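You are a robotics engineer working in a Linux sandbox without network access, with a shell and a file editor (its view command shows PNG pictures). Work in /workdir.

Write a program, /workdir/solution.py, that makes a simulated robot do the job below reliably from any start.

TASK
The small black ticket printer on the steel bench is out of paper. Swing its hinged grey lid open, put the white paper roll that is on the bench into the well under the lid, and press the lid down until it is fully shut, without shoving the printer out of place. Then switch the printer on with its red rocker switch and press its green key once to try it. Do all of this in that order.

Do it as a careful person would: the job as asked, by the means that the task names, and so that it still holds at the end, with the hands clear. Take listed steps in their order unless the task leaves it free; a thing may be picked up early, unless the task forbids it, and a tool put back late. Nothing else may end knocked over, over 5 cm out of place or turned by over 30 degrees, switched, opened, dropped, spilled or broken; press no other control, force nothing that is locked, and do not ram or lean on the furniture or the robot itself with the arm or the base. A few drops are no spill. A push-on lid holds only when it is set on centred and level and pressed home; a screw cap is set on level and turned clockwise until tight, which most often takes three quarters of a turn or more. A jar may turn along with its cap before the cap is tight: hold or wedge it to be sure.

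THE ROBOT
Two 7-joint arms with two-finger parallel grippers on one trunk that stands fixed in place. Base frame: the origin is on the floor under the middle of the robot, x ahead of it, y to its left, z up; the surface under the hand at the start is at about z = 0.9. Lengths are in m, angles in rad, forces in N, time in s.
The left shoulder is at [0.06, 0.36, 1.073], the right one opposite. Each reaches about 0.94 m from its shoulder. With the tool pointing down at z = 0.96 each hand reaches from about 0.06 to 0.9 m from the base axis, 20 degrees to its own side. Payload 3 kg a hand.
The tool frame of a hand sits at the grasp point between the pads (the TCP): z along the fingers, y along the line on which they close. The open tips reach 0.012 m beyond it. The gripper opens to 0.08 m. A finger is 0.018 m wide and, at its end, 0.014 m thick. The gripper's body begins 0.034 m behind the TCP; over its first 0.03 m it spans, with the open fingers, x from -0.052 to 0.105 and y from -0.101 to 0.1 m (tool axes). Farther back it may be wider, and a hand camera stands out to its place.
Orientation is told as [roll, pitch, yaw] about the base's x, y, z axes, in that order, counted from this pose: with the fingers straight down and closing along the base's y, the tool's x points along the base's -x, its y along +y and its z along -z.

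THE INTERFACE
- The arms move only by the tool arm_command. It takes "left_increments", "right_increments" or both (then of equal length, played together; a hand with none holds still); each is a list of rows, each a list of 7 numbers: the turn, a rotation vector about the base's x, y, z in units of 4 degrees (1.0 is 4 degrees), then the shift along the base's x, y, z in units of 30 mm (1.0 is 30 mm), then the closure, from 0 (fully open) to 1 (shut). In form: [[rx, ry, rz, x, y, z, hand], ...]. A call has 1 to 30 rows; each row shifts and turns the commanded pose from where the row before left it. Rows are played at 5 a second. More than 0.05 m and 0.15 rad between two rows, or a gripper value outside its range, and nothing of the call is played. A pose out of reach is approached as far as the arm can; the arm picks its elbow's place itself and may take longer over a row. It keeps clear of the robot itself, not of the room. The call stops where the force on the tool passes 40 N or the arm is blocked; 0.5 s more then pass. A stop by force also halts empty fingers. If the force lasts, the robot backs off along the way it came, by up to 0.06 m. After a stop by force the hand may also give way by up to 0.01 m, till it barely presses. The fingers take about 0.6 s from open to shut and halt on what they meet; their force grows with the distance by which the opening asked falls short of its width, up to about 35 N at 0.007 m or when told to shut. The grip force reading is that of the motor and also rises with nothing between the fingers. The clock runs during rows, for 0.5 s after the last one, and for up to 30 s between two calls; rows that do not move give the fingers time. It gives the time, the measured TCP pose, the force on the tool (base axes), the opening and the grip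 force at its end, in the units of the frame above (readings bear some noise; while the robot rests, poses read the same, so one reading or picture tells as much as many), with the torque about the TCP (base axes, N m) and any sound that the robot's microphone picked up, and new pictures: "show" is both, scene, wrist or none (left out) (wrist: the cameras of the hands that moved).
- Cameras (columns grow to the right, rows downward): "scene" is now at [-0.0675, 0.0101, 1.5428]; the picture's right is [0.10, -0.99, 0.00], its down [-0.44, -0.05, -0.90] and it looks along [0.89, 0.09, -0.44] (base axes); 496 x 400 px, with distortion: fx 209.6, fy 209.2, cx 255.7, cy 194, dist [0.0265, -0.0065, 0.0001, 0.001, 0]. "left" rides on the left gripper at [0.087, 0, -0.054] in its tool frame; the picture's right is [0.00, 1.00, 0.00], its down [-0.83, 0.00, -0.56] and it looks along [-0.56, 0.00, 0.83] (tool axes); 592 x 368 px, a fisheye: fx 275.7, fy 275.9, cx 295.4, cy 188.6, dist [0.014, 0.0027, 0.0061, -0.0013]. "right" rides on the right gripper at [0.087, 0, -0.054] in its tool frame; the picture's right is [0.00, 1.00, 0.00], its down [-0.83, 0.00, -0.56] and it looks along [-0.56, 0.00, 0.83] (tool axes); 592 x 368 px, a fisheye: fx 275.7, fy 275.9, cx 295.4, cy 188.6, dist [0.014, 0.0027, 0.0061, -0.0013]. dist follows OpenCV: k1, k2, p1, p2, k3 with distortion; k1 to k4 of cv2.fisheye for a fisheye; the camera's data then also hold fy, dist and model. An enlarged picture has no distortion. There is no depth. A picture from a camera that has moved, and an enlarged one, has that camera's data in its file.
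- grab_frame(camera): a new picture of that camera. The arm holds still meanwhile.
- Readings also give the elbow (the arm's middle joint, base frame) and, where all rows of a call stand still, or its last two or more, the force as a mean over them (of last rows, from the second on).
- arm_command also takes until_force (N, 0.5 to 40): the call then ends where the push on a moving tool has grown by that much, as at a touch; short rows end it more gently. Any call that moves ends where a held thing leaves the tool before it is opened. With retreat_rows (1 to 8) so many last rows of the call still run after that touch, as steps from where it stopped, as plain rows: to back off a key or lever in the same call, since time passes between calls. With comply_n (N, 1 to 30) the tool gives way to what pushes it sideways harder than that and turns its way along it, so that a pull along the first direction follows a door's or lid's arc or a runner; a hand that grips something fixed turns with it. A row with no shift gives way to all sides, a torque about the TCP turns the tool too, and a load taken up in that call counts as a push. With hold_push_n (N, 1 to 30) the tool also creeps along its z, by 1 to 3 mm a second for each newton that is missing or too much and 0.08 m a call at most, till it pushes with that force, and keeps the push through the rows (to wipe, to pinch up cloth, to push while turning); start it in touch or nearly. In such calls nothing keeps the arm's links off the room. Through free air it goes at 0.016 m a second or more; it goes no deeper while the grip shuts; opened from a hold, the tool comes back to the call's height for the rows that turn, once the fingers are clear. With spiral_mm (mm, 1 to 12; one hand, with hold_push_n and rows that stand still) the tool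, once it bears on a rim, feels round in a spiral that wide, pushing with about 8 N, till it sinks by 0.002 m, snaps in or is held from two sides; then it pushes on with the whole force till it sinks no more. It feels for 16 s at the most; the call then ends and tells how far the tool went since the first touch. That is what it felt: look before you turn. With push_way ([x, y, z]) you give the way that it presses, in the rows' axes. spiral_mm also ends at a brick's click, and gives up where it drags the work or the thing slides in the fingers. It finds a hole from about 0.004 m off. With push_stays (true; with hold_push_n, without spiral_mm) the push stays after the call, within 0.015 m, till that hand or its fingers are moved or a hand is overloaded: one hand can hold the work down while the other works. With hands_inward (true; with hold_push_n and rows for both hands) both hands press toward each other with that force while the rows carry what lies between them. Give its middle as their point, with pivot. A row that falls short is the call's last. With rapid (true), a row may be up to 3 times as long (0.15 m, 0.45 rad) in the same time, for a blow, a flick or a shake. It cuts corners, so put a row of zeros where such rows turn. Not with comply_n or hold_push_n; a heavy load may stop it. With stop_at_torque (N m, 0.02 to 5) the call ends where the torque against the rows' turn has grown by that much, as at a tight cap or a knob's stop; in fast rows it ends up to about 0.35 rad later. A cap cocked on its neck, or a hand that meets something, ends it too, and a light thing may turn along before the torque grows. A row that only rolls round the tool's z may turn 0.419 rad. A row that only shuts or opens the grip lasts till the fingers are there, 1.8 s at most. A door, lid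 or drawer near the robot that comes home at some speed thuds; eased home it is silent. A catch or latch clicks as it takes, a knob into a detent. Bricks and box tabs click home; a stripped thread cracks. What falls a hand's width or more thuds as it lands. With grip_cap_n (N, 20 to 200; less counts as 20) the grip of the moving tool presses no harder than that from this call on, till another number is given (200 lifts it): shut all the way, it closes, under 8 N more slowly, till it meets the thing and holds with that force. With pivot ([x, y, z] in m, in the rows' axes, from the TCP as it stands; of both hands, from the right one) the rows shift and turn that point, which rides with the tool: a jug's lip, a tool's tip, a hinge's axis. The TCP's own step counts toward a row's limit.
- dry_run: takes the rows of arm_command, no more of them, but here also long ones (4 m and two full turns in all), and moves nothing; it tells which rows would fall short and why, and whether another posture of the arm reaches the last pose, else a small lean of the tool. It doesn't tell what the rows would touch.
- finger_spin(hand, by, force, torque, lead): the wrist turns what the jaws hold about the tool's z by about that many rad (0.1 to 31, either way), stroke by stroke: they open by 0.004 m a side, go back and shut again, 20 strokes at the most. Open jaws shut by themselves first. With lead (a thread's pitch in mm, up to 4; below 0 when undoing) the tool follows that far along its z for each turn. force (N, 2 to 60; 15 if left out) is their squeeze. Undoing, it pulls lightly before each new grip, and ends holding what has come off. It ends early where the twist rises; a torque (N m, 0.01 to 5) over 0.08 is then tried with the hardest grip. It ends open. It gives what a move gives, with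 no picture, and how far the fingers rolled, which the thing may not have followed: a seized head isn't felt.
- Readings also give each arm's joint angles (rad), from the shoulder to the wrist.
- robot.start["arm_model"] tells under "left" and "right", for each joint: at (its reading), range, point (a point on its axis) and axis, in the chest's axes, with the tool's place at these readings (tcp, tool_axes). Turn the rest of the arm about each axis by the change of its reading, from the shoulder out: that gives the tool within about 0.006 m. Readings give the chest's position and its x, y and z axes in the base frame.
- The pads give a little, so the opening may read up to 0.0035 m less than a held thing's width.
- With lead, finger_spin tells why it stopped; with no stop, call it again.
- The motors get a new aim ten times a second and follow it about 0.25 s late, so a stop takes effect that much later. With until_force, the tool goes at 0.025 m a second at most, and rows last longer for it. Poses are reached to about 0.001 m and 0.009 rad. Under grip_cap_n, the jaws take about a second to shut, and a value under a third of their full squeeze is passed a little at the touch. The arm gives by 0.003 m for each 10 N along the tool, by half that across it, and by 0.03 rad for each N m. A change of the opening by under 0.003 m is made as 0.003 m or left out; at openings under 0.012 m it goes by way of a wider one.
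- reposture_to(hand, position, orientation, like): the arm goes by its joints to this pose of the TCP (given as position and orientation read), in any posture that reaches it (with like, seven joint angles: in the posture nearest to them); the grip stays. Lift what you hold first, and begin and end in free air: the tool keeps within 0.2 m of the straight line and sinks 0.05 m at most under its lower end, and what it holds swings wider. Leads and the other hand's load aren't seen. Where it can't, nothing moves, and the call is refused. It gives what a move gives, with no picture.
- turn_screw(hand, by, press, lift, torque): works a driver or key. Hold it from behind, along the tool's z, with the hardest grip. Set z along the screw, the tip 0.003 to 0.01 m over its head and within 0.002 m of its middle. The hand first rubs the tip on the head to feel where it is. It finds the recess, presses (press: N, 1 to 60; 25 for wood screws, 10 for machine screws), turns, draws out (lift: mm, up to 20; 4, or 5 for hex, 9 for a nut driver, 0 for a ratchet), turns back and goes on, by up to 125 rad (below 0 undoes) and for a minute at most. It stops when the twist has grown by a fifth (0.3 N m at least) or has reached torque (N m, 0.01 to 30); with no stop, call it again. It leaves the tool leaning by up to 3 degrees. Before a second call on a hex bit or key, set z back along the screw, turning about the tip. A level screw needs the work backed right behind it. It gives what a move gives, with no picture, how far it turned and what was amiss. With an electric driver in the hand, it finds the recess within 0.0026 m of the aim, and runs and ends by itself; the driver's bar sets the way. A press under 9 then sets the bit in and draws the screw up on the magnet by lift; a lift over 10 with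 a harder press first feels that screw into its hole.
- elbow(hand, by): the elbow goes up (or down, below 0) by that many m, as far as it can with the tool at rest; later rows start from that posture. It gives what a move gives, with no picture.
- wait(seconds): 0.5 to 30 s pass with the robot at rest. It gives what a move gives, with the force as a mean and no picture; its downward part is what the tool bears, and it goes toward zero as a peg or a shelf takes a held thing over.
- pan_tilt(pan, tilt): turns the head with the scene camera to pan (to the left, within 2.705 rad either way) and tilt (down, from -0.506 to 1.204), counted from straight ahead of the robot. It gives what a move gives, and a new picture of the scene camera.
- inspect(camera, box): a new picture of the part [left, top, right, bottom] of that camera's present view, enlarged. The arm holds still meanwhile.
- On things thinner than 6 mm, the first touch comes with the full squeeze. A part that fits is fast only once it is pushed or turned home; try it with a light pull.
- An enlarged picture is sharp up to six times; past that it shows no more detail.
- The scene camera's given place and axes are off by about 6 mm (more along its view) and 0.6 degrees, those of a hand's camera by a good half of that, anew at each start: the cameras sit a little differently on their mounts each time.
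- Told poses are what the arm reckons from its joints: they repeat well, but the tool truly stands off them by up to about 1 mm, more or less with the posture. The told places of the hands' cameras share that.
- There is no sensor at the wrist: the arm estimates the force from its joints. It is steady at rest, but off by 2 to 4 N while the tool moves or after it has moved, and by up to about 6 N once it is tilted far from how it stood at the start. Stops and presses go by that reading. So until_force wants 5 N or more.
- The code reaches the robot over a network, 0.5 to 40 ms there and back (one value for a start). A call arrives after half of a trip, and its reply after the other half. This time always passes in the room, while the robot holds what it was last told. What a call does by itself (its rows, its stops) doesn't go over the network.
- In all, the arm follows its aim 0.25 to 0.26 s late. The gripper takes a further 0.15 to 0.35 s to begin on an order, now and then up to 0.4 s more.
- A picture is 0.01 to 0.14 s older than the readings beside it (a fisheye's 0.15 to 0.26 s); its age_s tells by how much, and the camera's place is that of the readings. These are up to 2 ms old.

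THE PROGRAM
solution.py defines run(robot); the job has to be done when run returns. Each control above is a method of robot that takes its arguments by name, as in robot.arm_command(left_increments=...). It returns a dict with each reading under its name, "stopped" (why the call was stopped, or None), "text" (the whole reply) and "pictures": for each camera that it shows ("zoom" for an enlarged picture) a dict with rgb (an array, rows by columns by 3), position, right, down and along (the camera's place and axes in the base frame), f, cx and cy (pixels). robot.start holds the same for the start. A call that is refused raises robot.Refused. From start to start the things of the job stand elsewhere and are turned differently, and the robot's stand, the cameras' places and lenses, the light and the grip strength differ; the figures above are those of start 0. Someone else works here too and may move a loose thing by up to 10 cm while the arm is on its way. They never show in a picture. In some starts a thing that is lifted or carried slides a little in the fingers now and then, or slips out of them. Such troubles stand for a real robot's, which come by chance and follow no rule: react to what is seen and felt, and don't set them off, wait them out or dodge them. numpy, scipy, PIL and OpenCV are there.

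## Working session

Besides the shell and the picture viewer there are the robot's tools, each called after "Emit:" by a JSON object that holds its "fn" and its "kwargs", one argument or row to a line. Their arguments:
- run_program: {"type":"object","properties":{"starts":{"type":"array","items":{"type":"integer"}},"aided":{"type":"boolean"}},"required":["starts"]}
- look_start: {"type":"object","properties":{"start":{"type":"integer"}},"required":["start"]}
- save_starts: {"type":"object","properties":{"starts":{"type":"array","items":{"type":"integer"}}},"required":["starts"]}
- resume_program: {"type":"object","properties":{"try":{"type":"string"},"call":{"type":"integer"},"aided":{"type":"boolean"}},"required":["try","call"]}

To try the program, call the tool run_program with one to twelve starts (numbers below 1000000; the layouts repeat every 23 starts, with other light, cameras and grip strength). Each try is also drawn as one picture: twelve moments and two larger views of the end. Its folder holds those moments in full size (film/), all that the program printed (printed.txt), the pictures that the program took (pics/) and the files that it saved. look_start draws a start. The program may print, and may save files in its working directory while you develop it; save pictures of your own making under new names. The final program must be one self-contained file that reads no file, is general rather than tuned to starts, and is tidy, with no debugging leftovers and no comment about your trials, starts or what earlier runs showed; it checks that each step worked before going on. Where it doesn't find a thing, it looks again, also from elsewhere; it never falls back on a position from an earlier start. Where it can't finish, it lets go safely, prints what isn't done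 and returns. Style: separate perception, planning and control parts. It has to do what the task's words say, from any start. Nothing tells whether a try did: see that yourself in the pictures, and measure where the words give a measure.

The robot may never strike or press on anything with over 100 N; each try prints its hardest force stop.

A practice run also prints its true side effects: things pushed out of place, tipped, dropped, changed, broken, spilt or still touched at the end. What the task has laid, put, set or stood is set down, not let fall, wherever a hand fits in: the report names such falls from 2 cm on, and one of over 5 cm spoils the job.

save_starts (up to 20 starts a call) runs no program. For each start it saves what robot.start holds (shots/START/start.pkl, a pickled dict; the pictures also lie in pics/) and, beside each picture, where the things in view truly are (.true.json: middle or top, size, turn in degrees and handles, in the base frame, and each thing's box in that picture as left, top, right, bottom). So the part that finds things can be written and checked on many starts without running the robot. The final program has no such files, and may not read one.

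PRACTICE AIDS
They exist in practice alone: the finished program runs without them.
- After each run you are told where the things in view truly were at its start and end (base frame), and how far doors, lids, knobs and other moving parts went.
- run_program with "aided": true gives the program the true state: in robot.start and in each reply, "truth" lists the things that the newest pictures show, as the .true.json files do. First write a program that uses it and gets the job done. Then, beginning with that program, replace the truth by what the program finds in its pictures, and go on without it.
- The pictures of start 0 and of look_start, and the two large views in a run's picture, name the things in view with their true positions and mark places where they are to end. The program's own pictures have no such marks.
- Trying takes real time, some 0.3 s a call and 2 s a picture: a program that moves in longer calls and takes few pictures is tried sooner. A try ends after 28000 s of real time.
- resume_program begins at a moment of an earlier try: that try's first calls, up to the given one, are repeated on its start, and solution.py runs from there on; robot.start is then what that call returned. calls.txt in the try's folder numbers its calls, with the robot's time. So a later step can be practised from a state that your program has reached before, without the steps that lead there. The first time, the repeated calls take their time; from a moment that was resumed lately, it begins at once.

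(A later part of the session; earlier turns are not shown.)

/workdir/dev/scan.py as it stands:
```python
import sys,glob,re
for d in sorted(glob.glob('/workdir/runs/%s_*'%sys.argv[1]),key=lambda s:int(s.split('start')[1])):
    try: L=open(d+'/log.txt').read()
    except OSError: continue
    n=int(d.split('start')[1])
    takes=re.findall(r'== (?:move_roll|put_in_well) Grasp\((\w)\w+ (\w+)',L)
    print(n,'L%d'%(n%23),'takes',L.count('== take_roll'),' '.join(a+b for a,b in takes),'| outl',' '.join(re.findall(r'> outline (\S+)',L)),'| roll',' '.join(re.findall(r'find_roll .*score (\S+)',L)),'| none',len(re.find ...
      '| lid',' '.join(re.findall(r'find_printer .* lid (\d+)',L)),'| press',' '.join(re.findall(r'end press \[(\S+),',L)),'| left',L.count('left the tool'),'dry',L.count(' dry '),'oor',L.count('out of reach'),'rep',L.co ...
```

Emit:
{"fn": "run_program", "kwargs": {
  "starts": [101,203,355,467,1021,2048,5555,12345,70007,424242,800019,999998],
  "aided": true
}}

```text
start 101: the program ran to its end; ended at 140 s after 101 calls; force stops 0; side effects: none; picture: runs/018_start101/film.png
truly, at the start (base frame, m): printer lid middle [0.78, -0.06, 0.979], turned to -0.0 degrees (shut 0.0, open 100.0); ticket paper roll middle [0.648, 0.085, 0.93], turned 109.0 degrees; printer power switch middle [0.684, -0.025, 0.975], turned to 8.0 degrees (shut 8.0, open -8.0); green print key middle [0.684, -0.09, 0.974], slid to -0.0 (shut 0.0, open 0.004); measuring jug middle [0.57, 0.335, 0.972], turned -110.0 degrees
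truly, at the end (base frame, m): printer lid middle [0.781, -0.061, 0.979], turned to -0.0 degrees (shut 0.0, open 100.0); ticket paper roll middle [0.788, -0.063, 0.938], turned 0.0 degrees; printer power switch middle [0.685, -0.026, 0.975], turned to -8.0 degrees (shut 8.0, open -8.0); green print key middle [0.684, -0.091, 0.974], slid to -0.0 (shut 0.0, open 0.004); measuring jug middle [0.57, 0.335, 0.972], turned -110.0 degrees; pine disinfectant bottle middle [0.695, 0.489, 0.934], turned 74.0 degrees
truly, parts that move: printer lid turns from 0 (shut) to 100 (open) degrees: -0 at the start, -0 to 97.6 on the way, -0 at the end; printer power switch turns from 8 (shut) to -8 (open) degrees: 8 at the start, -8 to 8 on the way, -8 at the end; green print key slides from 0 (shut) to 4 (open) mm: -0 at the start, -0 to 4 on the way, -0 at the end; price checker switch turns from 8 (shut) to -8 (open) degrees: -8 at the start, -8 to -8 on the way, -8 at the end
The roll is loaded, the printer is on, and it has printed a ticket.

start 203: the program ran to its end; ended at 163 s after 115 calls; force stops 0; side effects: none; picture: runs/018_start203/film.png
truly, at the start (base frame, m): printer lid middle [0.83, -0.16, 0.979], turned to -0.0 degrees (shut 0.0, open 100.0); ticket paper roll middle [0.969, 0.126, 0.93], turned -107.0 degrees; printer roll well top [0.835, -0.16, 0.911], turned -90.0 degrees; printer power switch middle [0.734, -0.125, 0.975], turned to 8.0 degrees (shut 8.0, open -8.0); green print key middle [0.734, -0.19, 0.974], slid to -0.0 (shut 0.0, open 0.004); measuring jug middle [0.62, 0.235, 0.972], turned -110.0 degrees; ticket printer middle [0.797, -0.16, 0.937], turned -90.0 degrees
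truly, at the end (base frame, m): printer lid middle [0.831, -0.16, 0.979], turned to -0.0 degrees (shut 0.0, open 100.0); ticket paper roll middle [0.838, -0.159, 0.938], turned 0.0 degrees; printer power switch middle [0.735, -0.125, 0.975], turned to -8.0 degrees (shut 8.0, open -8.0); green print key middle [0.734, -0.19, 0.974], slid to -0.0 (shut 0.0, open 0.004); measuring jug middle [0.62, 0.235, 0.972], turned -110.0 degrees; microfibre cloth middle [0.392, 0.513, 0.903], its own corners [[0.282, 0.627, 0.903], [0.276, 0.41, 0.904], [0.496, 0.403, 0.903], [0.501, 0.621, 0.904]], 100% lying open
truly, parts that move: printer lid turns from 0 (shut) to 100 (open) degrees: -0 at the start, -0 to 97.7 on the way, -0 at the end; printer power switch turns from 8 (shut) to -8 (open) degrees: 8 at the start, -8 to 8 on the way, -8 at the end; green print key slides from 0 (shut) to 4 (open) mm: -0 at the start, -0 to 4 on the way, -0 at the end; price checker switch turns from 8 (shut) to -8 (open) degrees: -8 at the start, -8 to -8 on the way, -8 at the end
The roll is loaded, the printer is on, and it has printed a ticket.

start 355: the program ran to its end; ended at 153 s after 107 calls; force stops 0; side effects: none; picture: runs/018_start355/film.png
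truly, at the start (base frame, m): printer lid middle [0.78, -0.16, 0.979], turned to -0.0 degrees (shut 0.0, open 100.0); ticket paper roll middle [0.54, -0.067, 0.93], turned -44.0 degrees; printer power switch middle [0.684, -0.125, 0.975], turned to 8.0 degrees (shut 8.0, open -8.0); green print key middle [0.684, -0.19, 0.974], slid to -0.0 (shut 0.0, open 0.004); measuring jug middle [0.57, 0.235, 0.972], turned -110.0 degrees; price checker switch middle [0.947, 0.205, 1.12], turned to -8.0 degrees (shut 8.0, open -8.0)
truly, at the end (base frame, m): printer lid middle [0.781, -0.161, 0.979], turned to -0.0 degrees (shut 0.0, open 100.0); ticket paper roll middle [0.789, -0.161, 0.938], turned 180.0 degrees; printer power switch middle [0.686, -0.125, 0.975], turned to -8.0 degrees (shut 8.0, open -8.0); green print key middle [0.685, -0.19, 0.974], slid to -0.0 (shut 0.0, open 0.004); measuring jug middle [0.57, 0.235, 0.972], turned -110.0 degrees; pine disinfectant bottle middle [0.695, 0.389, 0.934], turned 74.0 degrees; microfibre cloth middle [0.342, 0.513, 0.903], its own corners [[0.232, 0.627, 0.903], [0.226, 0.41, 0.904], [0.446, 0.403, 0.903], [0.451, 0.621, 0.904]], 100% lying open; pine disinfectant bottle middle [0.709, 0.461, 0.934], turned -106.0 degrees
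truly, parts that move: printer lid turns from 0 (shut) to 100 (open) degrees: -0 at the start, -0 to 97.6 on the way, -0 at the end; printer power switch turns from 8 (shut) to -8 (open) degrees: 8 at the start, -8 to 8 on the way, -8 at the end; green print key slides from 0 (shut) to 4 (open) mm: -0 at the start, -0 to 4 on the way, -0 at the end; price checker switch turns from 8 (shut) to -8 (open) degrees: -8 at the start, -8 to -8 on the way, -8 at the end
The roll is loaded, the printer is on, and it has printed a ticket.

start 467: the program ran to its end; ended at 159 s after 115 calls; force stops 0; side effects: none; picture: runs/018_start467/film.png
truly, at the start (base frame, m): printer lid middle [0.78, -0.11, 0.979], turned to -0.0 degrees (shut 0.0, open 100.0); ticket paper roll middle [0.954, 0.064, 0.93], turned 21.0 degrees; printer power switch middle [0.684, -0.075, 0.975], turned to 8.0 degrees (shut 8.0, open -8.0); green print key middle [0.684, -0.14, 0.974], slid to -0.0 (shut 0.0, open 0.004); measuring jug middle [0.57, 0.285, 0.972], turned -110.0 degrees
truly, at the end (base frame, m): printer lid middle [0.781, -0.111, 0.979], turned to -0.0 degrees (shut 0.0, open 100.0); ticket paper roll middle [0.789, -0.109, 0.938], turned -1.0 degrees; printer power switch middle [0.685, -0.075, 0.975], turned to -8.0 degrees (shut 8.0, open -8.0); green print key middle [0.684, -0.14, 0.974], slid to -0.0 (shut 0.0, open 0.004); measuring jug middle [0.57, 0.285, 0.972], turned -110.0 degrees; pine disinfectant bottle middle [0.695, 0.439, 0.934], turned 74.0 degrees
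truly, parts that move: printer lid turns from 0 (shut) to 100 (open) degrees: -0 at the start, -0 to 98.2 on the way, -0 at the end; printer power switch turns from 8 (shut) to -8 (open) degrees: 8 at the start, -8 to 8 on the way, -8 at the end; green print key slides from 0 (shut) to 4 (open) mm: -0 at the start, -0 to 4 on the way, -0 at the end; price checker switch turns from 8 (shut) to -8 (open) degrees: -8 at the start, -8 to -8 on the way, -8 at the end
The roll is loaded, the printer is on, and it has printed a ticket.

start 1021: the program ran to its end; ended at 141 s after 101 calls; force stops 0; side effects: none; picture: runs/018_start1021/film.png
truly, at the start (base frame, m): printer lid middle [0.78, -0.06, 0.979], turned to -0.0 degrees (shut 0.0, open 100.0); ticket paper roll middle [0.648, 0.085, 0.93], turned 109.0 degrees; printer power switch middle [0.684, -0.025, 0.975], turned to 8.0 degrees (shut 8.0, open -8.0); green print key middle [0.684, -0.09, 0.974], slid to -0.0 (shut 0.0, open 0.004); measuring jug middle [0.57, 0.335, 0.972], turned -110.0 degrees; ticket printer middle [0.747, -0.06, 0.937], turned -90.0 degrees
truly, at the end (base frame, m): printer lid middle [0.781, -0.06, 0.979], turned to -0.0 degrees (shut 0.0, open 100.0); ticket paper roll middle [0.779, -0.058, 0.938], turned 0.0 degrees; printer power switch middle [0.685, -0.025, 0.975], turned to -8.0 degrees (shut 8.0, open -8.0); green print key middle [0.684, -0.09, 0.974], slid to -0.0 (shut 0.0, open 0.004); measuring jug middle [0.57, 0.335, 0.972], turned -110.0 degrees; pine disinfectant bottle middle [0.695, 0.489, 0.934], turned 74.0 degrees
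truly, parts that move: printer lid turns from 0 (shut) to 100 (open) degrees: -0 at the start, -0 to 98 on the way, -0 at the end; printer power switch turns from 8 (shut) to -8 (open) degrees: 8 at the start, -8 to 8 on the way, -8 at the end; green print key slides from 0 (shut) to 4 (open) mm: -0 at the start, -0 to 4 on the way, -0 at the end; price checker switch turns from 8 (shut) to -8 (open) degrees: -8 at the start, -8 to -8 on the way, -8 at the end
The roll is loaded, the printer is on, and it has printed a ticket.

start 2048: the program ran to its end; ended at 146 s after 103 calls; force stops 0; side effects: none; picture: runs/018_start2048/film.png
truly, at the start (base frame, m): printer lid middle [0.78, -0.11, 0.979], turned to -0.0 degrees (shut 0.0, open 100.0); ticket paper roll middle [0.858, 0.03, 0.93], turned -127.0 degrees; printer power switch middle [0.684, -0.075, 0.975], turned to 8.0 degrees (shut 8.0, open -8.0); green print key middle [0.684, -0.14, 0.974], slid to -0.0 (shut 0.0, open 0.004); measuring jug middle [0.57, 0.285, 0.972], turned -110.0 degrees; ticket printer middle [0.747, -0.11, 0.937], turned -90.0 degrees; pine disinfectant bottle middle [0.695, 0.44, 0.934], turned 74.0 degrees; ticket printer plug middle [0.969, -0.26, 1.06], turned -90.0 degrees
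truly, at the end (base frame, m): printer lid middle [0.781, -0.111, 0.979], turned to -0.0 degrees (shut 0.0, open 100.0); ticket paper roll middle [0.787, -0.112, 0.938], turned -1.0 degrees; printer power switch middle [0.685, -0.075, 0.975], turned to -8.0 degrees (shut 8.0, open -8.0); green print key middle [0.685, -0.14, 0.974], slid to -0.0 (shut 0.0, open 0.004); measuring jug middle [0.57, 0.285, 0.972], turned -110.0 degrees; pine disinfectant bottle middle [0.695, 0.44, 0.934], turned 74.0 degrees
truly, parts that move: printer lid turns from 0 (shut) to 100 (open) degrees: -0 at the start, -0 to 98.7 on the way, -0 at the end; printer power switch turns from 8 (shut) to -8 (open) degrees: 8 at the start, -8 to 8 on the way, -8 at the end; green print key slides from 0 (shut) to 4 (open) mm: -0 at the start, -0 to 4 on the way, -0 at the end; price checker switch turns from 8 (shut) to -8 (open) degrees: -8 at the start, -8 to -8 on the way, -8 at the end
The roll is loaded, the printer is on, and it has printed a ticket.

start 5555: the program ran to its end; ended at 138 s after 103 calls; force stops 0; side effects: none; picture: runs/018_start5555/film.png
truly, at the start (base frame, m): printer lid middle [0.78, -0.11, 0.979], turned to -0.0 degrees (shut 0.0, open 100.0); ticket paper roll middle [0.828, 0.21, 0.93], turned -26.0 degrees; printer power switch middle [0.684, -0.075, 0.975], turned to 8.0 degrees (shut 8.0, open -8.0); green print key middle [0.684, -0.14, 0.974], slid to -0.0 (shut 0.0, open 0.004); measuring jug middle [0.57, 0.285, 0.972], turned -110.0 degrees
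truly, at the end (base frame, m): printer lid middle [0.782, -0.111, 0.979], turned to -0.0 degrees (shut 0.0, open 100.0); ticket paper roll middle [0.783, -0.109, 0.938], turned -1.0 degrees; printer power switch middle [0.686, -0.075, 0.975], turned to -8.0 degrees (shut 8.0, open -8.0); green print key middle [0.685, -0.14, 0.974], slid to -0.0 (shut 0.0, open 0.004); measuring jug middle [0.57, 0.285, 0.972], turned -110.0 degrees; pine disinfectant bottle middle [0.695, 0.44, 0.934], turned 74.0 degrees
truly, parts that move: printer lid turns from 0 (shut) to 100 (open) degrees: -0 at the start, -0 to 97.8 on the way, -0 at the end; printer power switch turns from 8 (shut) to -8 (open) degrees: 8 at the start, -8 to 8 on the way, -8 at the end; green print key slides from 0 (shut) to 4 (open) mm: -0 at the start, -0 to 4 on the way, -0 at the end; price checker switch turns from 8 (shut) to -8 (open) degrees: -8 at the start, -8 to -8 on the way, -8 at the end
The roll is loaded, the printer is on, and it has printed a ticket.

start 12345: the program ran to its end; ended at 138 s after 101 calls; force stops 0; side effects: none; picture: runs/018_start12345/film.png
truly, at the start (base frame, m): printer lid middle [0.78, -0.11, 0.979], turned to -0.0 degrees (shut 0.0, open 100.0); ticket paper roll middle [0.541, 0.073, 0.93], turned -156.0 degrees; printer power switch middle [0.684, -0.075, 0.975], turned to 8.0 degrees (shut 8.0, open -8.0); green print key middle [0.684, -0.14, 0.974], slid to -0.0 (shut 0.0, open 0.004); measuring jug middle [0.57, 0.285, 0.972], turned -110.0 degrees; price checker switch middle [0.947, 0.255, 1.12], turned to -8.0 degrees (shut 8.0, open -8.0); pine disinfectant bottle middle [0.695, 0.439, 0.934], turned 74.0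 degrees; cream cap middle [0.882, 0.46, 1.079], turned -116.0 degrees; cream cap middle [0.778, 0.416, 0.934], turned 74.0 degrees; pine disinfectant bottle middle [0.709, 0.511, 0.934], turned -106.0 degrees; cream cap middle [0.792, 0.487, 0.934], turned -106.0 degrees; pine disinfectant bottle middle [0.882, 0.46, 0.992], turned -116.0 degrees
truly, at the end (base frame, m): printer lid middle [0.781, -0.11, 0.979], turned to -0.0 degrees (shut 0.0, open 100.0); ticket paper roll middle [0.786, -0.109, 0.938], turned 180.0 degrees; printer power switch middle [0.685, -0.075, 0.975], turned to -8.0 degrees (shut 8.0, open -8.0); green print key middle [0.684, -0.14, 0.974], slid to -0.0 (shut 0.0, open 0.004); measuring jug middle [0.57, 0.285, 0.972], turned -110.0 degrees; pine disinfectant bottle middle [0.695, 0.439, 0.934], turned 74.0 degrees
truly, parts that move: printer lid turns from 0 (shut) to 100 (open) degrees: -0 at the start, -0 to 97 on the way, -0 at the end; printer power switch turns from 8 (shut) to -8 (open) degrees: 8 at the start, -8 to 8 on the way, -8 at the end; green print key slides from 0 (shut) to 4 (open) mm: -0 at the start, -0 to 4 on the way, -0 at the end; price checker switch turns from 8 (shut) to -8 (open) degrees: -8 at the start, -8 to -8 on the way, -8 at the end
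The roll is loaded, the printer is on, and it has printed a ticket.

start 70007: the program ran to its end; ended at 138 s after 101 calls; force stops 0; side effects: none; picture: runs/018_start70007/film.png
truly, at the start (base frame, m): printer lid middle [0.78, -0.16, 0.979], turned to -0.0 degrees (shut 0.0, open 100.0); ticket paper roll middle [0.703, 0.048, 0.93], turned 167.0 degrees; printer roll well top [0.785, -0.16, 0.911], turned -90.0 degrees; printer power switch middle [0.684, -0.125, 0.975], turned to 8.0 degrees (shut 8.0, open -8.0); green print key middle [0.684, -0.19, 0.974], slid to -0.0 (shut 0.0, open 0.004); measuring jug middle [0.57, 0.235, 0.972], turned -110.0 degrees
truly, at the end (base frame, m): printer lid middle [0.782, -0.161, 0.979], turned to -0.0 degrees (shut 0.0, open 100.0); ticket paper roll middle [0.789, -0.162, 0.938], turned -1.0 degrees; printer power switch middle [0.686, -0.125, 0.975], turned to -8.0 degrees (shut 8.0, open -8.0); green print key middle [0.685, -0.19, 0.974], slid to -0.0 (shut 0.0, open 0.004); measuring jug middle [0.57, 0.235, 0.972], turned -110.0 degrees; pine disinfectant bottle middle [0.695, 0.389, 0.934], turned 74.0 degrees; microfibre cloth middle [0.342, 0.513, 0.903], its own corners [[0.232, 0.627, 0.903], [0.226, 0.41, 0.904], [0.446, 0.403, 0.903], [0.451, 0.621, 0.904]], 100% lying open; pine disinfectant bottle middle [0.709, 0.461, 0.934], turned -106.0 degrees
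truly, parts that move: printer lid turns from 0 (shut) to 100 (open) degrees: -0 at the start, -0 to 97.5 on the way, -0 at the end; printer power switch turns from 8 (shut) to -8 (open) degrees: 8 at the start, -8 to 8 on the way, -8 at the end; green print key slides from 0 (shut) to 4 (open) mm: -0 at the start, -0 to 4 on the way, -0 at the end; price checker switch turns from 8 (shut) to -8 (open) degrees: -8 at the start, -8 to -8 on the way, -8 at the end
The roll is loaded, the printer is on, and it has printed a ticket.

start 424242: the program ran to its end; ended at 159 s after 115 calls; force stops 0; side effects: none; picture: runs/018_start424242/film.png
truly, at the start (base frame, m): printer lid middle [0.78, -0.11, 0.979], turned to -0.0 degrees (shut 0.0, open 100.0); ticket paper roll middle [0.954, 0.064, 0.93], turned 21.0 degrees; printer power switch middle [0.684, -0.075, 0.975], turned to 8.0 degrees (shut 8.0, open -8.0); green print key middle [0.684, -0.14, 0.974], slid to -0.0 (shut 0.0, open 0.004); measuring jug middle [0.57, 0.285, 0.972], turned -110.0 degrees; ticket printer middle [0.747, -0.11, 0.937], turned -90.0 degrees; ticket printer plug middle [0.969, -0.26, 1.06], turned -90.0 degrees
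truly, at the end (base frame, m): printer lid middle [0.781, -0.109, 0.979], turned to -0.0 degrees (shut 0.0, open 100.0); ticket paper roll middle [0.789, -0.109, 0.938], turned 0.0 degrees; printer power switch middle [0.685, -0.074, 0.975], turned to -8.0 degrees (shut 8.0, open -8.0); green print key middle [0.685, -0.139, 0.974], slid to -0.0 (shut 0.0, open 0.004); measuring jug middle [0.57, 0.285, 0.972], turned -110.0 degrees; pine disinfectant bottle middle [0.695, 0.439, 0.934], turned 74.0 degrees
truly, parts that move: printer lid turns from 0 (shut) to 100 (open) degrees: -0 at the start, -0 to 97.6 on the way, -0 at the end; printer power switch turns from 8 (shut) to -8 (open) degrees: 8 at the start, -8 to 8 on the way, -8 at the end; green print key slides from 0 (shut) to 4 (open) mm: -0 at the start, -0 to 4 on the way, -0 at the end; price checker switch turns from 8 (shut) to -8 (open) degrees: -8 at the start, -8 to -8 on the way, -8 at the end
The roll is loaded, the printer is on, and it has printed a ticket.

start 800019: the program ran to its end; ended at 144 s after 101 calls; force stops 0; side effects: none; picture: runs/018_start800019/film.png
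truly, at the start (base frame, m): printer lid middle [0.78, -0.16, 0.979], turned to -0.0 degrees (shut 0.0, open 100.0); ticket paper roll middle [0.54, -0.067, 0.93], turned -44.0 degrees; printer roll well top [0.785, -0.16, 0.911], turned -90.0 degrees; printer power switch middle [0.684, -0.125, 0.975], turned to 8.0 degrees (shut 8.0, open -8.0); green print key middle [0.684, -0.19, 0.974], slid to -0.0 (shut 0.0, open 0.004); measuring jug middle [0.57, 0.235, 0.972], turned -110.0 degrees
truly, at the end (base frame, m): printer lid middle [0.782, -0.16, 0.979], turned to -0.0 degrees (shut 0.0, open 100.0); ticket paper roll middle [0.789, -0.159, 0.938], turned 180.0 degrees; printer power switch middle [0.686, -0.125, 0.975], turned to -8.0 degrees (shut 8.0, open -8.0); green print key middle [0.686, -0.19, 0.974], slid to -0.0 (shut 0.0, open 0.004); measuring jug middle [0.57, 0.235, 0.972], turned -110.0 degrees; pine disinfectant bottle middle [0.695, 0.39, 0.934], turned 74.0 degrees; microfibre cloth middle [0.342, 0.513, 0.903], its own corners [[0.231, 0.628, 0.903], [0.226, 0.41, 0.904], [0.446, 0.403, 0.903], [0.451, 0.621, 0.904]], 100% lying open; pine disinfectant bottle middle [0.709, 0.461, 0.934], turned -106.0 degrees
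truly, parts that move: printer lid turns from 0 (shut) to 100 (open) degrees: -0 at the start, -0 to 96.5 on the way, -0 at the end; printer power switch turns from 8 (shut) to -8 (open) degrees: 8 at the start, -8 to 8 on the way, -8 at the end; green print key slides from 0 (shut) to 4 (open) mm: -0 at the start, -0 to 4 on the way, -0 at the end; price checker switch turns from 8 (shut) to -8 (open) degrees: -8 at the start, -8 to -8 on the way, -8 at the end
The roll is loaded, the printer is on, and it has printed a ticket.

start 999998: the program ran to its end; ended at 139 s after 101 calls; force stops 0; side effects: none; picture: runs/018_start999998/film.png
truly, at the start (base frame, m): printer lid middle [0.78, -0.16, 0.979], turned to -0.0 degrees (shut 0.0, open 100.0); ticket paper roll middle [0.726, 0.071, 0.93], turned -170.0 degrees; printer power switch middle [0.684, -0.125, 0.975], turned to 8.0 degrees (shut 8.0, open -8.0); green print key middle [0.684, -0.19, 0.974], slid to -0.0 (shut 0.0, open 0.004); measuring jug middle [0.57, 0.235, 0.972], turned -110.0 degrees; ticket printer middle [0.747, -0.16, 0.937], turned -90.0 degrees
truly, at the end (base frame, m): printer lid middle [0.782, -0.161, 0.979], turned to -0.0 degrees (shut 0.0, open 100.0); ticket paper roll middle [0.788, -0.16, 0.938], turned 179.0 degrees; printer power switch middle [0.686, -0.124, 0.975], turned to -8.0 degrees (shut 8.0, open -8.0); green print key middle [0.685, -0.189, 0.974], slid to -0.0 (shut 0.0, open 0.004); measuring jug middle [0.57, 0.235, 0.972], turned -110.0 degrees; pine disinfectant bottle middle [0.695, 0.389, 0.934], turned 74.0 degrees; microfibre cloth middle [0.342, 0.513, 0.903], its own corners [[0.232, 0.627, 0.903], [0.226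, 0.41, 0.904], [0.446, 0.403, 0.903], [0.451, 0.621, 0.904]], 100% lying open; pine disinfectant bottle middle [0.709, 0.461, 0.934], turned -106.0 degrees
truly, parts that move: printer lid turns from 0 (shut) to 100 (open) degrees: -0 at the start, -0 to 96.6 on the way, -0 at the end; printer power switch turns from 8 (shut) to -8 (open) degrees: 8 at the start, -8 to 8 on the way, -8 at the end; green print key slides from 0 (shut) to 4 (open) mm: -0 at the start, -0 to 4 on the way, -0 at the end; price checker switch turns from 8 (shut) to -8 (open) degrees: -8 at the start, -8 to -8 on the way, -8 at the end
The roll is loaded, the printer is on, and it has printed a ticket.
```

```bash
cd /workdir && wc -l src/*.py dev/z_dev.py && cat dev/build.sh && python dev/scan.py 018 | head -80
```

```text
  146 src/a_head.py
  186 src/b_see.py
  189 src/c_roll.py
  389 src/d_plan.py
  101 src/e_arms.py
  336 src/f_job.py
   82 dev/z_dev.py
 1429 total
cd /workdir; cat src/[a-y]_*.py > dev/sol.py
if [ "$1" = dev ]; then cat dev/sol.py dev/z_dev.py > solution.py; fi
if [ "$1" = final ]; then cp dev/sol.py solution.py; fi
101 L9 takes 2 rlay rload | outl 0.97 1.00 | roll 1.22 1.20 0.99 1.00 0.99 | none 0 | lid 0 0 96 97 0 0 | press 0.0000 -0.0014 -0.0032 | left 0 dry 0 oor 0 rep 0 sw 32 {'click'}
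203 L19 takes 3 ldrag llay rload | outl 1.00 0.92 1.00 | roll 1.15 1.24 1.23 1.23 0.99 1.00 0.98 | none 0 | lid 0 0 96 95 0 0 | press -0.0004 -0.0015 -0.0034 | left 0 dry 0 oor 0 rep 0 sw 11 {'click'}
355 L10 takes 4 rlay rload | outl 0.75 1.00 | roll 1.23 0.61 1.23 1.20 0.99 1.00 0.99 | none 0 | lid 0 0 93 94 0 0 | press -0.0008 -0.0018 -0.0041 | left 0 dry 0 oor 0 rep 0 sw 36 {'click'}
467 L7 takes 3 ldrag llay rload | outl 1.00 0.95 1.00 | roll 1.09 1.23 1.24 1.25 1.19 1.00 0.99 | none 0 | lid 0 0 97 98 0 0 | press 0.0003 -0.0005 -0.0030 | left 0 dry 0 oor 0 rep 0 sw 33 {'click'}
1021 L9 takes 2 rlay rload | outl 0.90 1.00 | roll 1.23 1.15 0.99 1.00 0.98 | none 0 | lid 0 0 95 97 0 0 | press -0.0006 -0.0012 -0.0036 | left 0 dry 0 oor 0 rep 0 sw 30 {'click'}
2048 L1 takes 2 llay rload | outl 0.95 1.00 | roll 1.16 1.21 0.99 1.00 0.96 | none 0 | lid 0 0 94 97 0 0 | press -0.0002 -0.0006 -0.0031 | left 0 dry 0 oor 0 rep 0 sw 24 {'click'}
5555 L12 takes 2 llay rload | outl 0.92 1.00 | roll 1.20 1.17 0.99 1.00 1.00 | none 0 | lid 0 0 94 96 0 0 | press -0.0002 -0.0013 -0.0036 | left 0 dry 0 oor 0 rep 0 sw 27 {'click'}
12345 L17 takes 2 rlay rload | outl 0.97 1.00 | roll 1.20 1.20 1.00 1.00 1.00 | none 0 | lid 0 0 94 94 0 0 | press -0.0004 -0.0010 -0.0037 | left 0 dry 0 oor 0 rep 0 sw 52 {'click'}
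70007 L18 takes 2 rlay rload | outl 0.93 1.00 | roll 1.20 1.18 0.99 1.00 0.96 | none 0 | lid 0 0 96 96 0 0 | press -0.0003 -0.0012 -0.0033 | left 0 dry 0 oor 0 rep 0 sw 35 {'click'}
424242 L7 takes 3 ldrag llay rload | outl 1.00 1.00 1.00 | roll 1.20 1.24 1.25 1.25 1.21 1.00 0.98 | none 0 | lid 0 0 96 97 0 0 | press 0.0002 -0.0011 -0.0033 | left 0 dry 0 oor 0 rep 0 sw 34 {'click'}
800019 L10 takes 2 rlay rload | outl 0.99 1.00 | roll 1.23 1.04 0.99 1.00 0.99 | none 0 | lid 0 0 94 94 0 0 | press -0.0002 -0.0008 -0.0032 | left 0 dry 0 oor 0 rep 0 sw 47 {'click'}
999998 L4 takes 2 rlay rload | outl 0.86 1.00 | roll 1.19 1.13 0.99 1.00 0.98 | none 0 | lid 0 0 94 96 0 0 | press -0.0001 -0.0008 -0.0034 | left 0 dry 0 oor 0 rep 0 sw 28 {'click'}
```

```bash
cd /workdir && cat src/a_head.py && cat src/f_job.py
```

```text
"""Load the paper roll into the ticket printer, switch the printer on and print one ticket.

Lengths are in m, angles in rad. A pose of a hand is the six numbers (x, y, z, lean, pitch, yaw),
as the robot reads them. With no lean the jaws are level; at a negative pitch the fingers point
away from the hand's camera and the camera comes down.
"""

import copy
import itertools
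from dataclasses import dataclass, replace

import cv2
import numpy as np
from scipy import ndimage, optimize
from scipy.spatial.transform import Rotation

# ======================================================================================
# Geometry and dimensions
# ======================================================================================

DEG = np.pi / 180
UP = np.array([0.0, 0.0, 1.0])
TOOL_DOWN = np.diag([-1.0, 1.0, -1.0])
LEAN, PITCH, YAW = 3, 4, 5


def unit(vectors):
    return vectors / np.maximum(np.linalg.norm(vectors, axis=-1, keepdims=True), 1e-9)


def wrap(angle, period=2 * np.pi):
    return (angle + period / 2) % period - period / 2


def about_y(angle):
    return Rotation.from_rotvec(np.multiply.outer(angle, [0.0, 1.0, 0.0])).as_matrix()


def about_z(angle):
    return Rotation.from_rotvec(np.multiply.outer(angle, UP)).as_matrix()


def bearing(vectors):
    return np.arctan2(vectors[..., 1], vectors[..., 0])


def level(bearings):
    """The level directions with these bearings."""
    return np.stack([np.cos(bearings), np.sin(bearings), 0 * bearings], -1)


def make_pose(point, pitch=0.0, yaw=0.0, lean=0.0):
    return np.array([*point, lean, pitch, yaw])


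def tool_axes(poses):
    """The tool's axes, as columns, for one pose or a row of poses."""
    return Rotation.from_euler("xyz", poses[..., 3:]).as_matrix() @ TOOL_DOWN


def on_tool(pose, points):
    """From the tool frame to the base frame."""
    return pose[:3] + points @ tool_axes(pose).T


def lattice(*values):
    """Every combination of the given values, one to a row."""
    return np.stack(np.meshgrid(*values, indexing="ij"), -1).reshape(-1, len(values))


BENCH_Z = 0.9
ROLL_RADIUS = 0.027
ROLL_LENGTH = 0.06

# The printer's frame lies on the bench under its middle: x from the keys to the hinge, z up.
PRINTER_BODY = lattice((-0.098, 0.100), (-0.06, 0.06), (0.0, 0.074))
WELL_FLOOR = np.array([0.038, 0.0, 0.011])
WELL_HALF_WIDTH = 0.052
HINGE = np.array([0.100, 0.0, 0.075])
ROCKER = lattice((-0.073, -0.053), (0.0275, 0.0425), (0.070, 0.077))
KEY = lattice((-0.072, -0.054), (-0.0415, -0.0185), (0.070, 0.0775))
DISPLAY = lattice((-0.096, -0.092), (-0.028, 0.028), (0.048, 0.060))
TICKET = lattice((-0.14, -0.105), (-0.026, 0.026), (0.001,))

# The lid's frame lies on the hinge and turns with the lid.
LID = lattice((-0.118, -0.001), (-0.0585, 0.0585), (0.0005, 0.0065))
TAB = lattice((-0.127, -0.111), (-0.022, 0.022), (0.005, 0.021))
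TAB_WIDTH = 0.044
LID_FULLY_OPEN = 100 * DEG

# The gripper, in its tool frame.
JAWS_OPEN = 0.08
PAD_SEAM = np.array([[0.009, 0.0094, 0.012], [0.009, 0.0094, -0.0039], [-0.009, 0.0094, -0.0039]])
FINGERTIP = lattice((-0.009, 0.009), (0.0, 0.014), (-0.006, 0.011))
FINGER_ROOT = lattice((-0.011, 0.011), (0.004, 0.026), (-0.026,))


def on_finger(points, opening, side):
    """Points given from a finger's pad outward, in the tool frame."""
    return (points + [0.0, opening / 2, 0.0]) * [1.0, side, 1.0]


@dataclass(frozen=True)
class Printer:
    x: float
    y: float
    yaw: float
    lid: float = 0.0

    def at(self, points):
        """From the printer's frame to the base frame."""
        return np.asarray(points) @ about_z(self.yaw).T + [self.x, self.y, BENCH_Z]

    def local(self, points):
        return (points - [self.x, self.y, BENCH_Z]) @ about_z(self.yaw)

    def on_lid(self, points, angle):
        """From the frame of the lid, opened by an angle, to the base frame."""
        return self.at(HINGE + np.asarray(points) @ about_y(angle).T)


@dataclass(frozen=True)
class Roll:
    x: float
    y: float
    heading: float = 0.0
    lying: bool = False
    floor: float = BENCH_Z

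    @property
    def centre(self):
        return np.array([self.x, self.y, self.floor + (ROLL_RADIUS if self.lying else ROLL_LENGTH / 2)])

    @property
    def top(self):
        return self.centre + (self.centre[2] - self.floor) * UP

    def rims(self, count=24):
        """Points round both ends."""
        ring = ROLL_RADIUS * level(np.linspace(0, 2 * np.pi, count, endpoint=False))
        points = np.vstack([ring - UP * ROLL_LENGTH / 2, ring + UP * ROLL_LENGTH / 2])
        if self.lying:
            points = points @ (about_z(self.heading) @ about_y(np.pi / 2)).T
        return points + self.centre


TRIES = 3
ROLL_TRIES = 12
TOUCH = 7
TAB_GRIP = 20
DRAG_PRESS = 0.002
LID_OPEN, LID_SHUT = 86 * DEG, 7 * DEG
ON_LID, ON_ROCKER, ON_KEY = np.array([[0.008, 0.0, 0.0825], [-0.055, 0.035, 0.078], [-0.063, -0.03, 0.0785]])
SURVEY_POSES = (("right", make_pose([0.55, -0.1, 1.24], 10 * DEG)),
                ("left", make_pose([0.6, 0.12, 1.25])),
                ("right", make_pose([0.72, -0.15, 1.22], -10 * DEG, 20 * DEG)),
                ("left", make_pose([0.5, 0.25, 1.25], 30 * DEG, -20 * DEG)))


class Job:
    """The steps of the job. Each checks its own result and raises Trouble if it can't be had."""

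    def __init__(self, robot):
        self.arms = Arms(robot)
        self.printer = self.roll = self.bench = self.hand = None
        self.carrier = None
        self.failed_grasps = []

    # Getting about

    def room(self, with_roll=True):
        loose = self.roll if with_roll and self.roll and self.roll.floor == BENCH_Z else None
        return Room(self.bench, self.printer, loose)

    def travel(self, hand, goal, load=None):
        """Take a hand to a pose, round whatever is in the way. False if it lost its load."""
        arms = self.arms
        other = other_hand(hand)
        if arms.pose[other][2] < BENCH_Z + 0.3:
            self.travel(other, home(other))
        for _ in range(2):
            route = [goal]
            if self.bench:
                route = plan_transit(self.room(load is None), hand, arms.pose[hand], goal, arms.width(hand), load)
            if arms.can_follow(hand, route) and arms.move(hand, *route):
                arms.correct_drift(hand)
                return True
            if load is not None and arms.width(hand) < ROLL_RADIUS:
                return False
            arms.move(hand, shifted(arms.pose[hand], UP * max(BENCH_Z + 0.2 - arms.pose[hand][2], 0), back=0.04), step=SLOW)
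            arms.reposture(hand, np.array([*home(hand)[:3], *goal[3:]]))
        raise Trouble(f"the {hand} hand can't get to where it is needed")

    # Finding things

    def outlooks(self):
        """Fresh views of the bench, from where the cameras are and then from other places."""
        yield [self.arms.look(camera) for camera in ("scene", *SIDE)]
        for hand, pose in SURVEY_POSES:
            self.arms.grip(hand, JAWS_OPEN)
            self.travel(hand, pose)
            views = [self.arms.look(hand)]
            self.travel(hand, home(hand))
            yield views + [self.arms.look("scene")]

    def search_printer(self):
        for views in self.outlooks():
            if printer := find_printer(views):
                return printer
        raise Trouble("the printer is not to be seen")

    def inspect_printer(self):
        """Look at the printer from close by, and bring its place and its lid's angle up to date."""
        for _ in range(TRIES):
            self.arms.grip(self.hand, JAWS_OPEN)
            self.travel(self.hand, printer_outlook(self.hand, self.printer))
            view = self.arms.look(self.hand)
            expected, self.printer = self.printer, find_printer([view]) or self.search_printer()
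            if np.hypot(self.printer.x - expected.x, self.printer.y - expected.y) < 0.015:
                return view
        raise Trouble("the printer's place is not clear")

    def search_roll(self):
        if self.printer.lid > LID_OPEN and (roll := find_roll_in_well(self.inspect_printer(), self.printer)):
            return roll
        places, seen = bench_places(self.printer, self.bench), []
        for views in self.outlooks():
            seen += views
            if roll := find_roll(views, places, least=0.85):
                return roll
        if roll := find_roll(seen, places):
            return roll
        raise Trouble("the roll is not to be seen")

    def look_at_roll(self, hand):
        """Bring the roll's place up to date. True if it is where it was thought to be."""
        expected, view = self.roll, self.arms.look(hand)
        if expected.floor > BENCH_Z:
            self.roll = find_roll_in_well(view, self.printer)
        else:
            places = bench_places(self.printer, self.bench)
            self.roll = find_roll([view], places[np.linalg.norm(places - expected.centre[:2], axis=1) < 0.13])
        return bool(self.roll) and self.roll.lying == expected.lying and np.linalg.norm(self.roll.centre - expected.centre) < 0.015

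    def survey(self):
        views = self.arms.first_views()
        self.printer = find_printer(list(views.values())) or self.search_printer()
        self.hand = main_hand_for(self.printer)
        other = other_hand(self.hand)
        self.travel(other, home(other))
        views = [views["left"], views["right"], self.arms.look(other), self.arms.look("scene")]
        self.roll = find_roll(views, bench_places(self.printer), least=0.8)
        self.bench = map_bench(views, self.printer, self.roll)

    # Handling the roll

    def choose_grasp(self, hands=SIDE):
        self.roll = self.roll or self.search_roll()
        return plan_grasp(self.room(False), self.roll, self.hand, hands, self.failed_grasps)

    def best_grasp(self):
        grasp = self.choose_grasp()
        if not grasp:
            self.roll = None
            grasp = self.choose_grasp()
        if not grasp:
            raise Trouble("the roll is out of reach")
        return grasp

    def take_roll(self, grasp):
        """Close in on the roll, looking again on the way. Gives the grasp that holds it, or None."""
        arms, hand = self.arms, grasp.hand
        arms.grip(hand, JAWS_OPEN)
        self.travel(hand, grasp.outlook)
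        if not self.look_at_roll(hand):
            return None
        grasp = self.choose_grasp([hand])
        if not grasp or grasp.use == "load" and self.printer.lid < LID_OPEN:
            return None
        arms.grip(hand, grasp.opening)
        self.travel(hand, shifted(grasp.pose, back=STAND_OFF))
        if outline_shows(arms.look(hand), self.roll):
            if self.press_on_roll(grasp) if grasp.use == "drag" else self.pinch_roll(grasp):
                return replace(grasp, pose=arms.pose[hand])
            self.let_go(hand, grasp.opening)
        self.failed_grasps.append(grasp)
        return None

    def pinch_roll(self, grasp):
        arms, hand = self.arms, grasp.hand
        arms.move(hand, grasp.pose, step=CREEP, touch=TOUCH)
        if np.linalg.norm(arms.pose[hand][:3] - grasp.pose[:3]) > 0.008:
            return False
        arms.grip(hand, 0.0)
        self.carrier = hand
        return arms.holds(hand, grasp.width)

    def press_on_roll(self, grasp):
        arms, hand = self.arms, grasp.hand
        arms.move(hand, shifted(grasp.pose, 0.006 * UP), step=CREEP, touch=TOUCH)
        arms.move(hand, shifted(arms.pose[hand], -0.012 * UP), step=CREEP * 0.4, touch=TOUCH - 1)
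        if np.linalg.norm(arms.pose[hand][:3] - grasp.pose[:3]) > 0.005:
            return False
        arms.move(hand, shifted(arms.pose[hand], -DRAG_PRESS * UP), step=CREEP)
        return True

    def let_go(self, hand, opening=JAWS_OPEN):
        self.arms.grip(hand, opening)
        self.carrier = None
        self.arms.move(hand, shifted(self.arms.pose[hand], UP * 0.025, STAND_OFF), step=SLOW)

    def carry(self, grasp, *poses):
        """Lift the roll and take it through some poses. False if it slipped out."""
        arms, hand = self.arms, grasp.hand
        lift = 0.03 if self.roll.floor == BENCH_Z else 0.085
        return (arms.move(hand, shifted(grasp.pose, UP * lift), step=SLOW) and self.travel(hand, poses[0], grasp.offset)
                and (len(poses) == 1 or arms.move(hand, *poses[1:], step=SLOW)) and arms.holds(hand, grasp.width))

    def set_down(self, hand, pose):
        """Lower the roll till it bears on something. True if that is at about the expected pose."""
        self.arms.move(hand, shifted(pose, -0.008 * UP), step=CREEP * 0.8, touch=6)
        return self.arms.pose[hand][2] - pose[2] < 0.02

    def move_roll(self, grasp):
        """Put the roll in a better place on the bench."""
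        arms, hand, room = self.arms, grasp.hand, self.room(False)
        path, placed = plan_lay(room, grasp, self.roll, self.hand) if grasp.use == "lay" else plan_shift(room, grasp, self.roll)
        if grasp.use == "drag":
            arrived = arms.move(hand, *path, step=CREEP, touch=TOUCH + 5)
        elif grasp.use == "shift" and self.roll.floor == BENCH_Z:
            arrived = arms.move(hand, *shifted(np.vstack([grasp.pose, path]), 0.006 * UP), step=SLOW)
        else:
            arrived = self.carry(grasp, shifted(path[-1], 0.022 * UP))
        if arrived and grasp.use != "drag":
            self.set_down(hand, path[-1])
        x, y, _ = on_tool(arms.pose[hand], grasp.offset)
        self.roll = replace(placed, x=x, y=y)
        self.let_go(hand)
        self.look_at_roll(hand)

    def put_in_well(self, grasp):
        *way, seat = plan_load(grasp.hand, self.printer, grasp.offset)
        if self.carry(grasp, *way):
            self.set_down(grasp.hand, seat)
        self.let_go(grasp.hand, grasp.width + 0.006)
        self.roll = None

    def roll_is_seated(self):
        roll = self.roll
        return roll.floor > BENCH_Z and roll.lying and abs(wrap(roll.heading - self.printer.yaw - 90 * DEG, np.pi)) < 20 * DEG

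    def ready_roll(self):
        """Get the roll to lie where the main hand can take it by its ends."""
        for _ in range(ROLL_TRIES):
            grasp = self.best_grasp()
            if grasp.use == "load":
                return
            if grasp := self.take_roll(grasp):
                self.move_roll(grasp)
        raise Trouble("the roll can't be laid ready")

    def load_roll(self):
        for _ in range(ROLL_TRIES):
            self.roll = self.roll or self.search_roll()
            if self.roll_is_seated():
                return
            if grasp := self.take_roll(self.best_grasp()):
                (self.put_in_well if grasp.use == "load" else self.move_roll)(grasp)
        raise Trouble("the roll can't be got into the well")

    # Working the printer

    def swing_lid(self, swing):
        """Pinch the tab at the first pose, lead it through the others and let go."""
        arms, hand = self.arms, self.hand
        if arms.move(hand, swing[0], step=CREEP, touch=TOUCH + 2):
            arms.grip(hand, 0.0, TAB_GRIP)
            if arms.holds(hand, TAB_WIDTH):
                arms.move(hand, *swing[1:], step=SLOW)
        arms.grip(hand, TAB_WIDTH + 0.022)
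        arms.move(hand, shifted(arms.pose[hand], 0.01 * UP, back=0.03), step=SLOW)

    def open_lid(self):
        arms, hand = self.arms, self.hand
        self.inspect_printer()
        for _ in range(TRIES):
            if self.printer.lid < 60 * DEG:
                swing = plan_swing(hand, self.printer, 0.0, LID_STAYS_UP)
                arms.grip(hand, TAB_WIDTH + 0.022)
                self.travel(hand, shifted(swing[0], back=0.035))
                self.swing_lid(swing)
                self.printer = replace(self.printer, lid=LID_STAYS_UP)
            push = plan_push_back(self.printer)
            self.travel(hand, shifted(push[0], back=0.03))
            arms.grip(hand, 0.0)
            arms.move(hand, *push, step=CREEP, touch=TOUCH + 2)
            arms.move(hand, shifted(arms.pose[hand], back=0.04), step=SLOW)
            self.inspect_printer()
            if self.printer.lid > LID_OPEN:
                return
        raise Trouble("the lid doesn't open")

    def press(self, point, pitch, depth, force):
        """Press on a point of the printer. Gives how far over it the fingers ended, and whether it clicked."""
        arms, hand = self.arms, self.hand
        pose = plan_press(hand, self.printer, point, pitch)
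        arms.grip(hand, PRESS_OPENING)
        self.travel(hand, shifted(pose, 0.02 * UP))
        arms.move(hand, shifted(pose, -depth * UP), step=CREEP * 0.8, touch=force)
        result = on_tool(arms.measured(hand), FINGERTIP)[:, 2].min() - BENCH_Z - point[2], arms.heard_click()
        arms.move(hand, shifted(pose, 0.025 * UP), step=SLOW)
        return result

    def shut_lid(self):
        arms, hand = self.arms, self.hand
        for attempt in range(TRIES):
            if self.printer.lid > 45 * DEG:
                above, *draw = plan_draw_forward(hand, self.printer)
                arms.grip(hand, TAB_WIDTH + 0.024)
                self.travel(hand, above)
                arms.move(hand, *draw, step=CREEP * 2)
                self.swing_lid(plan_swing(hand, self.printer, LID_STAYS_UP, 2 * DEG))
                self.inspect_printer()
            if self.printer.lid < 45 * DEG:
                height, _ = self.press(ON_LID, -15 * DEG, 0.005, 14 + 6 * attempt)
                self.inspect_printer()
                if height < 0.003 and self.printer.lid < LID_SHUT:
                    return
        raise Trouble("the lid doesn't shut")

    def shows_letters(self, patch):
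        """Look at the printer's front. True if there is writing on a patch of it."""
        self.travel(self.hand, display_outlook(self.printer))
        self.arms.wait(1.0)
        return lettering_shows(self.arms.look(self.hand), self.printer.at(patch))

    def switch_on(self):
        for attempt in range(TRIES):
            self.press(ON_ROCKER, 10 * DEG, 0.003 + 0.002 * attempt, 11 + 3 * attempt)
            if self.shows_letters(DISPLAY):
                return
            self.inspect_printer()
        raise Trouble("the display stays dark")

    def print_ticket(self):
        for attempt in range(TRIES):
            _, clicked = self.press(ON_KEY, 0.0, 0.008 + 0.002 * attempt, 15 + 3 * attempt)
            if self.shows_letters(TICKET):
                return
            if clicked:
                raise Trouble("the key was pressed, but no ticket came out")
            self.inspect_printer()
        raise Trouble("the key doesn't go down")

    def withdraw(self):
        """Put down what is held, and take the hands away."""
        arms = self.arms
        if hand := self.carrier:
            arms.move(hand, shifted(arms.pose[hand], UP * (BENCH_Z + 0.015 - arms.pose[hand][2])), step=CREEP, touch=TOUCH)
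            self.let_go(hand)
        for hand in SIDE:
            if arms.pose[hand][2] < BENCH_Z + 0.3:
                self.travel(hand, home(hand))


def run(robot):
    job = Job(robot)
    steps = [("find the things", job.survey), ("lay the roll ready", job.ready_roll), ("open the lid", job.open_lid),
             ("put the roll into the well", job.load_roll), ("shut the lid", job.shut_lid),
             ("switch the printer on", job.switch_on), ("print a ticket", job.print_ticket)]
    try:
        while steps:
            steps[0][1]()
            steps.pop(0)
    except (Trouble, robot.Refused) as trouble:
        print(f"Stopped, as {trouble}. Not done: {', '.join(name for name, _ in steps)}.")
    try:
        job.withdraw()
    except (Trouble, robot.Refused) as trouble:
        print(f"Not done: take the hands away ({trouble}).")
    if not steps:
        print("The roll is loaded, the printer is on, and it has printed a ticket.")
```

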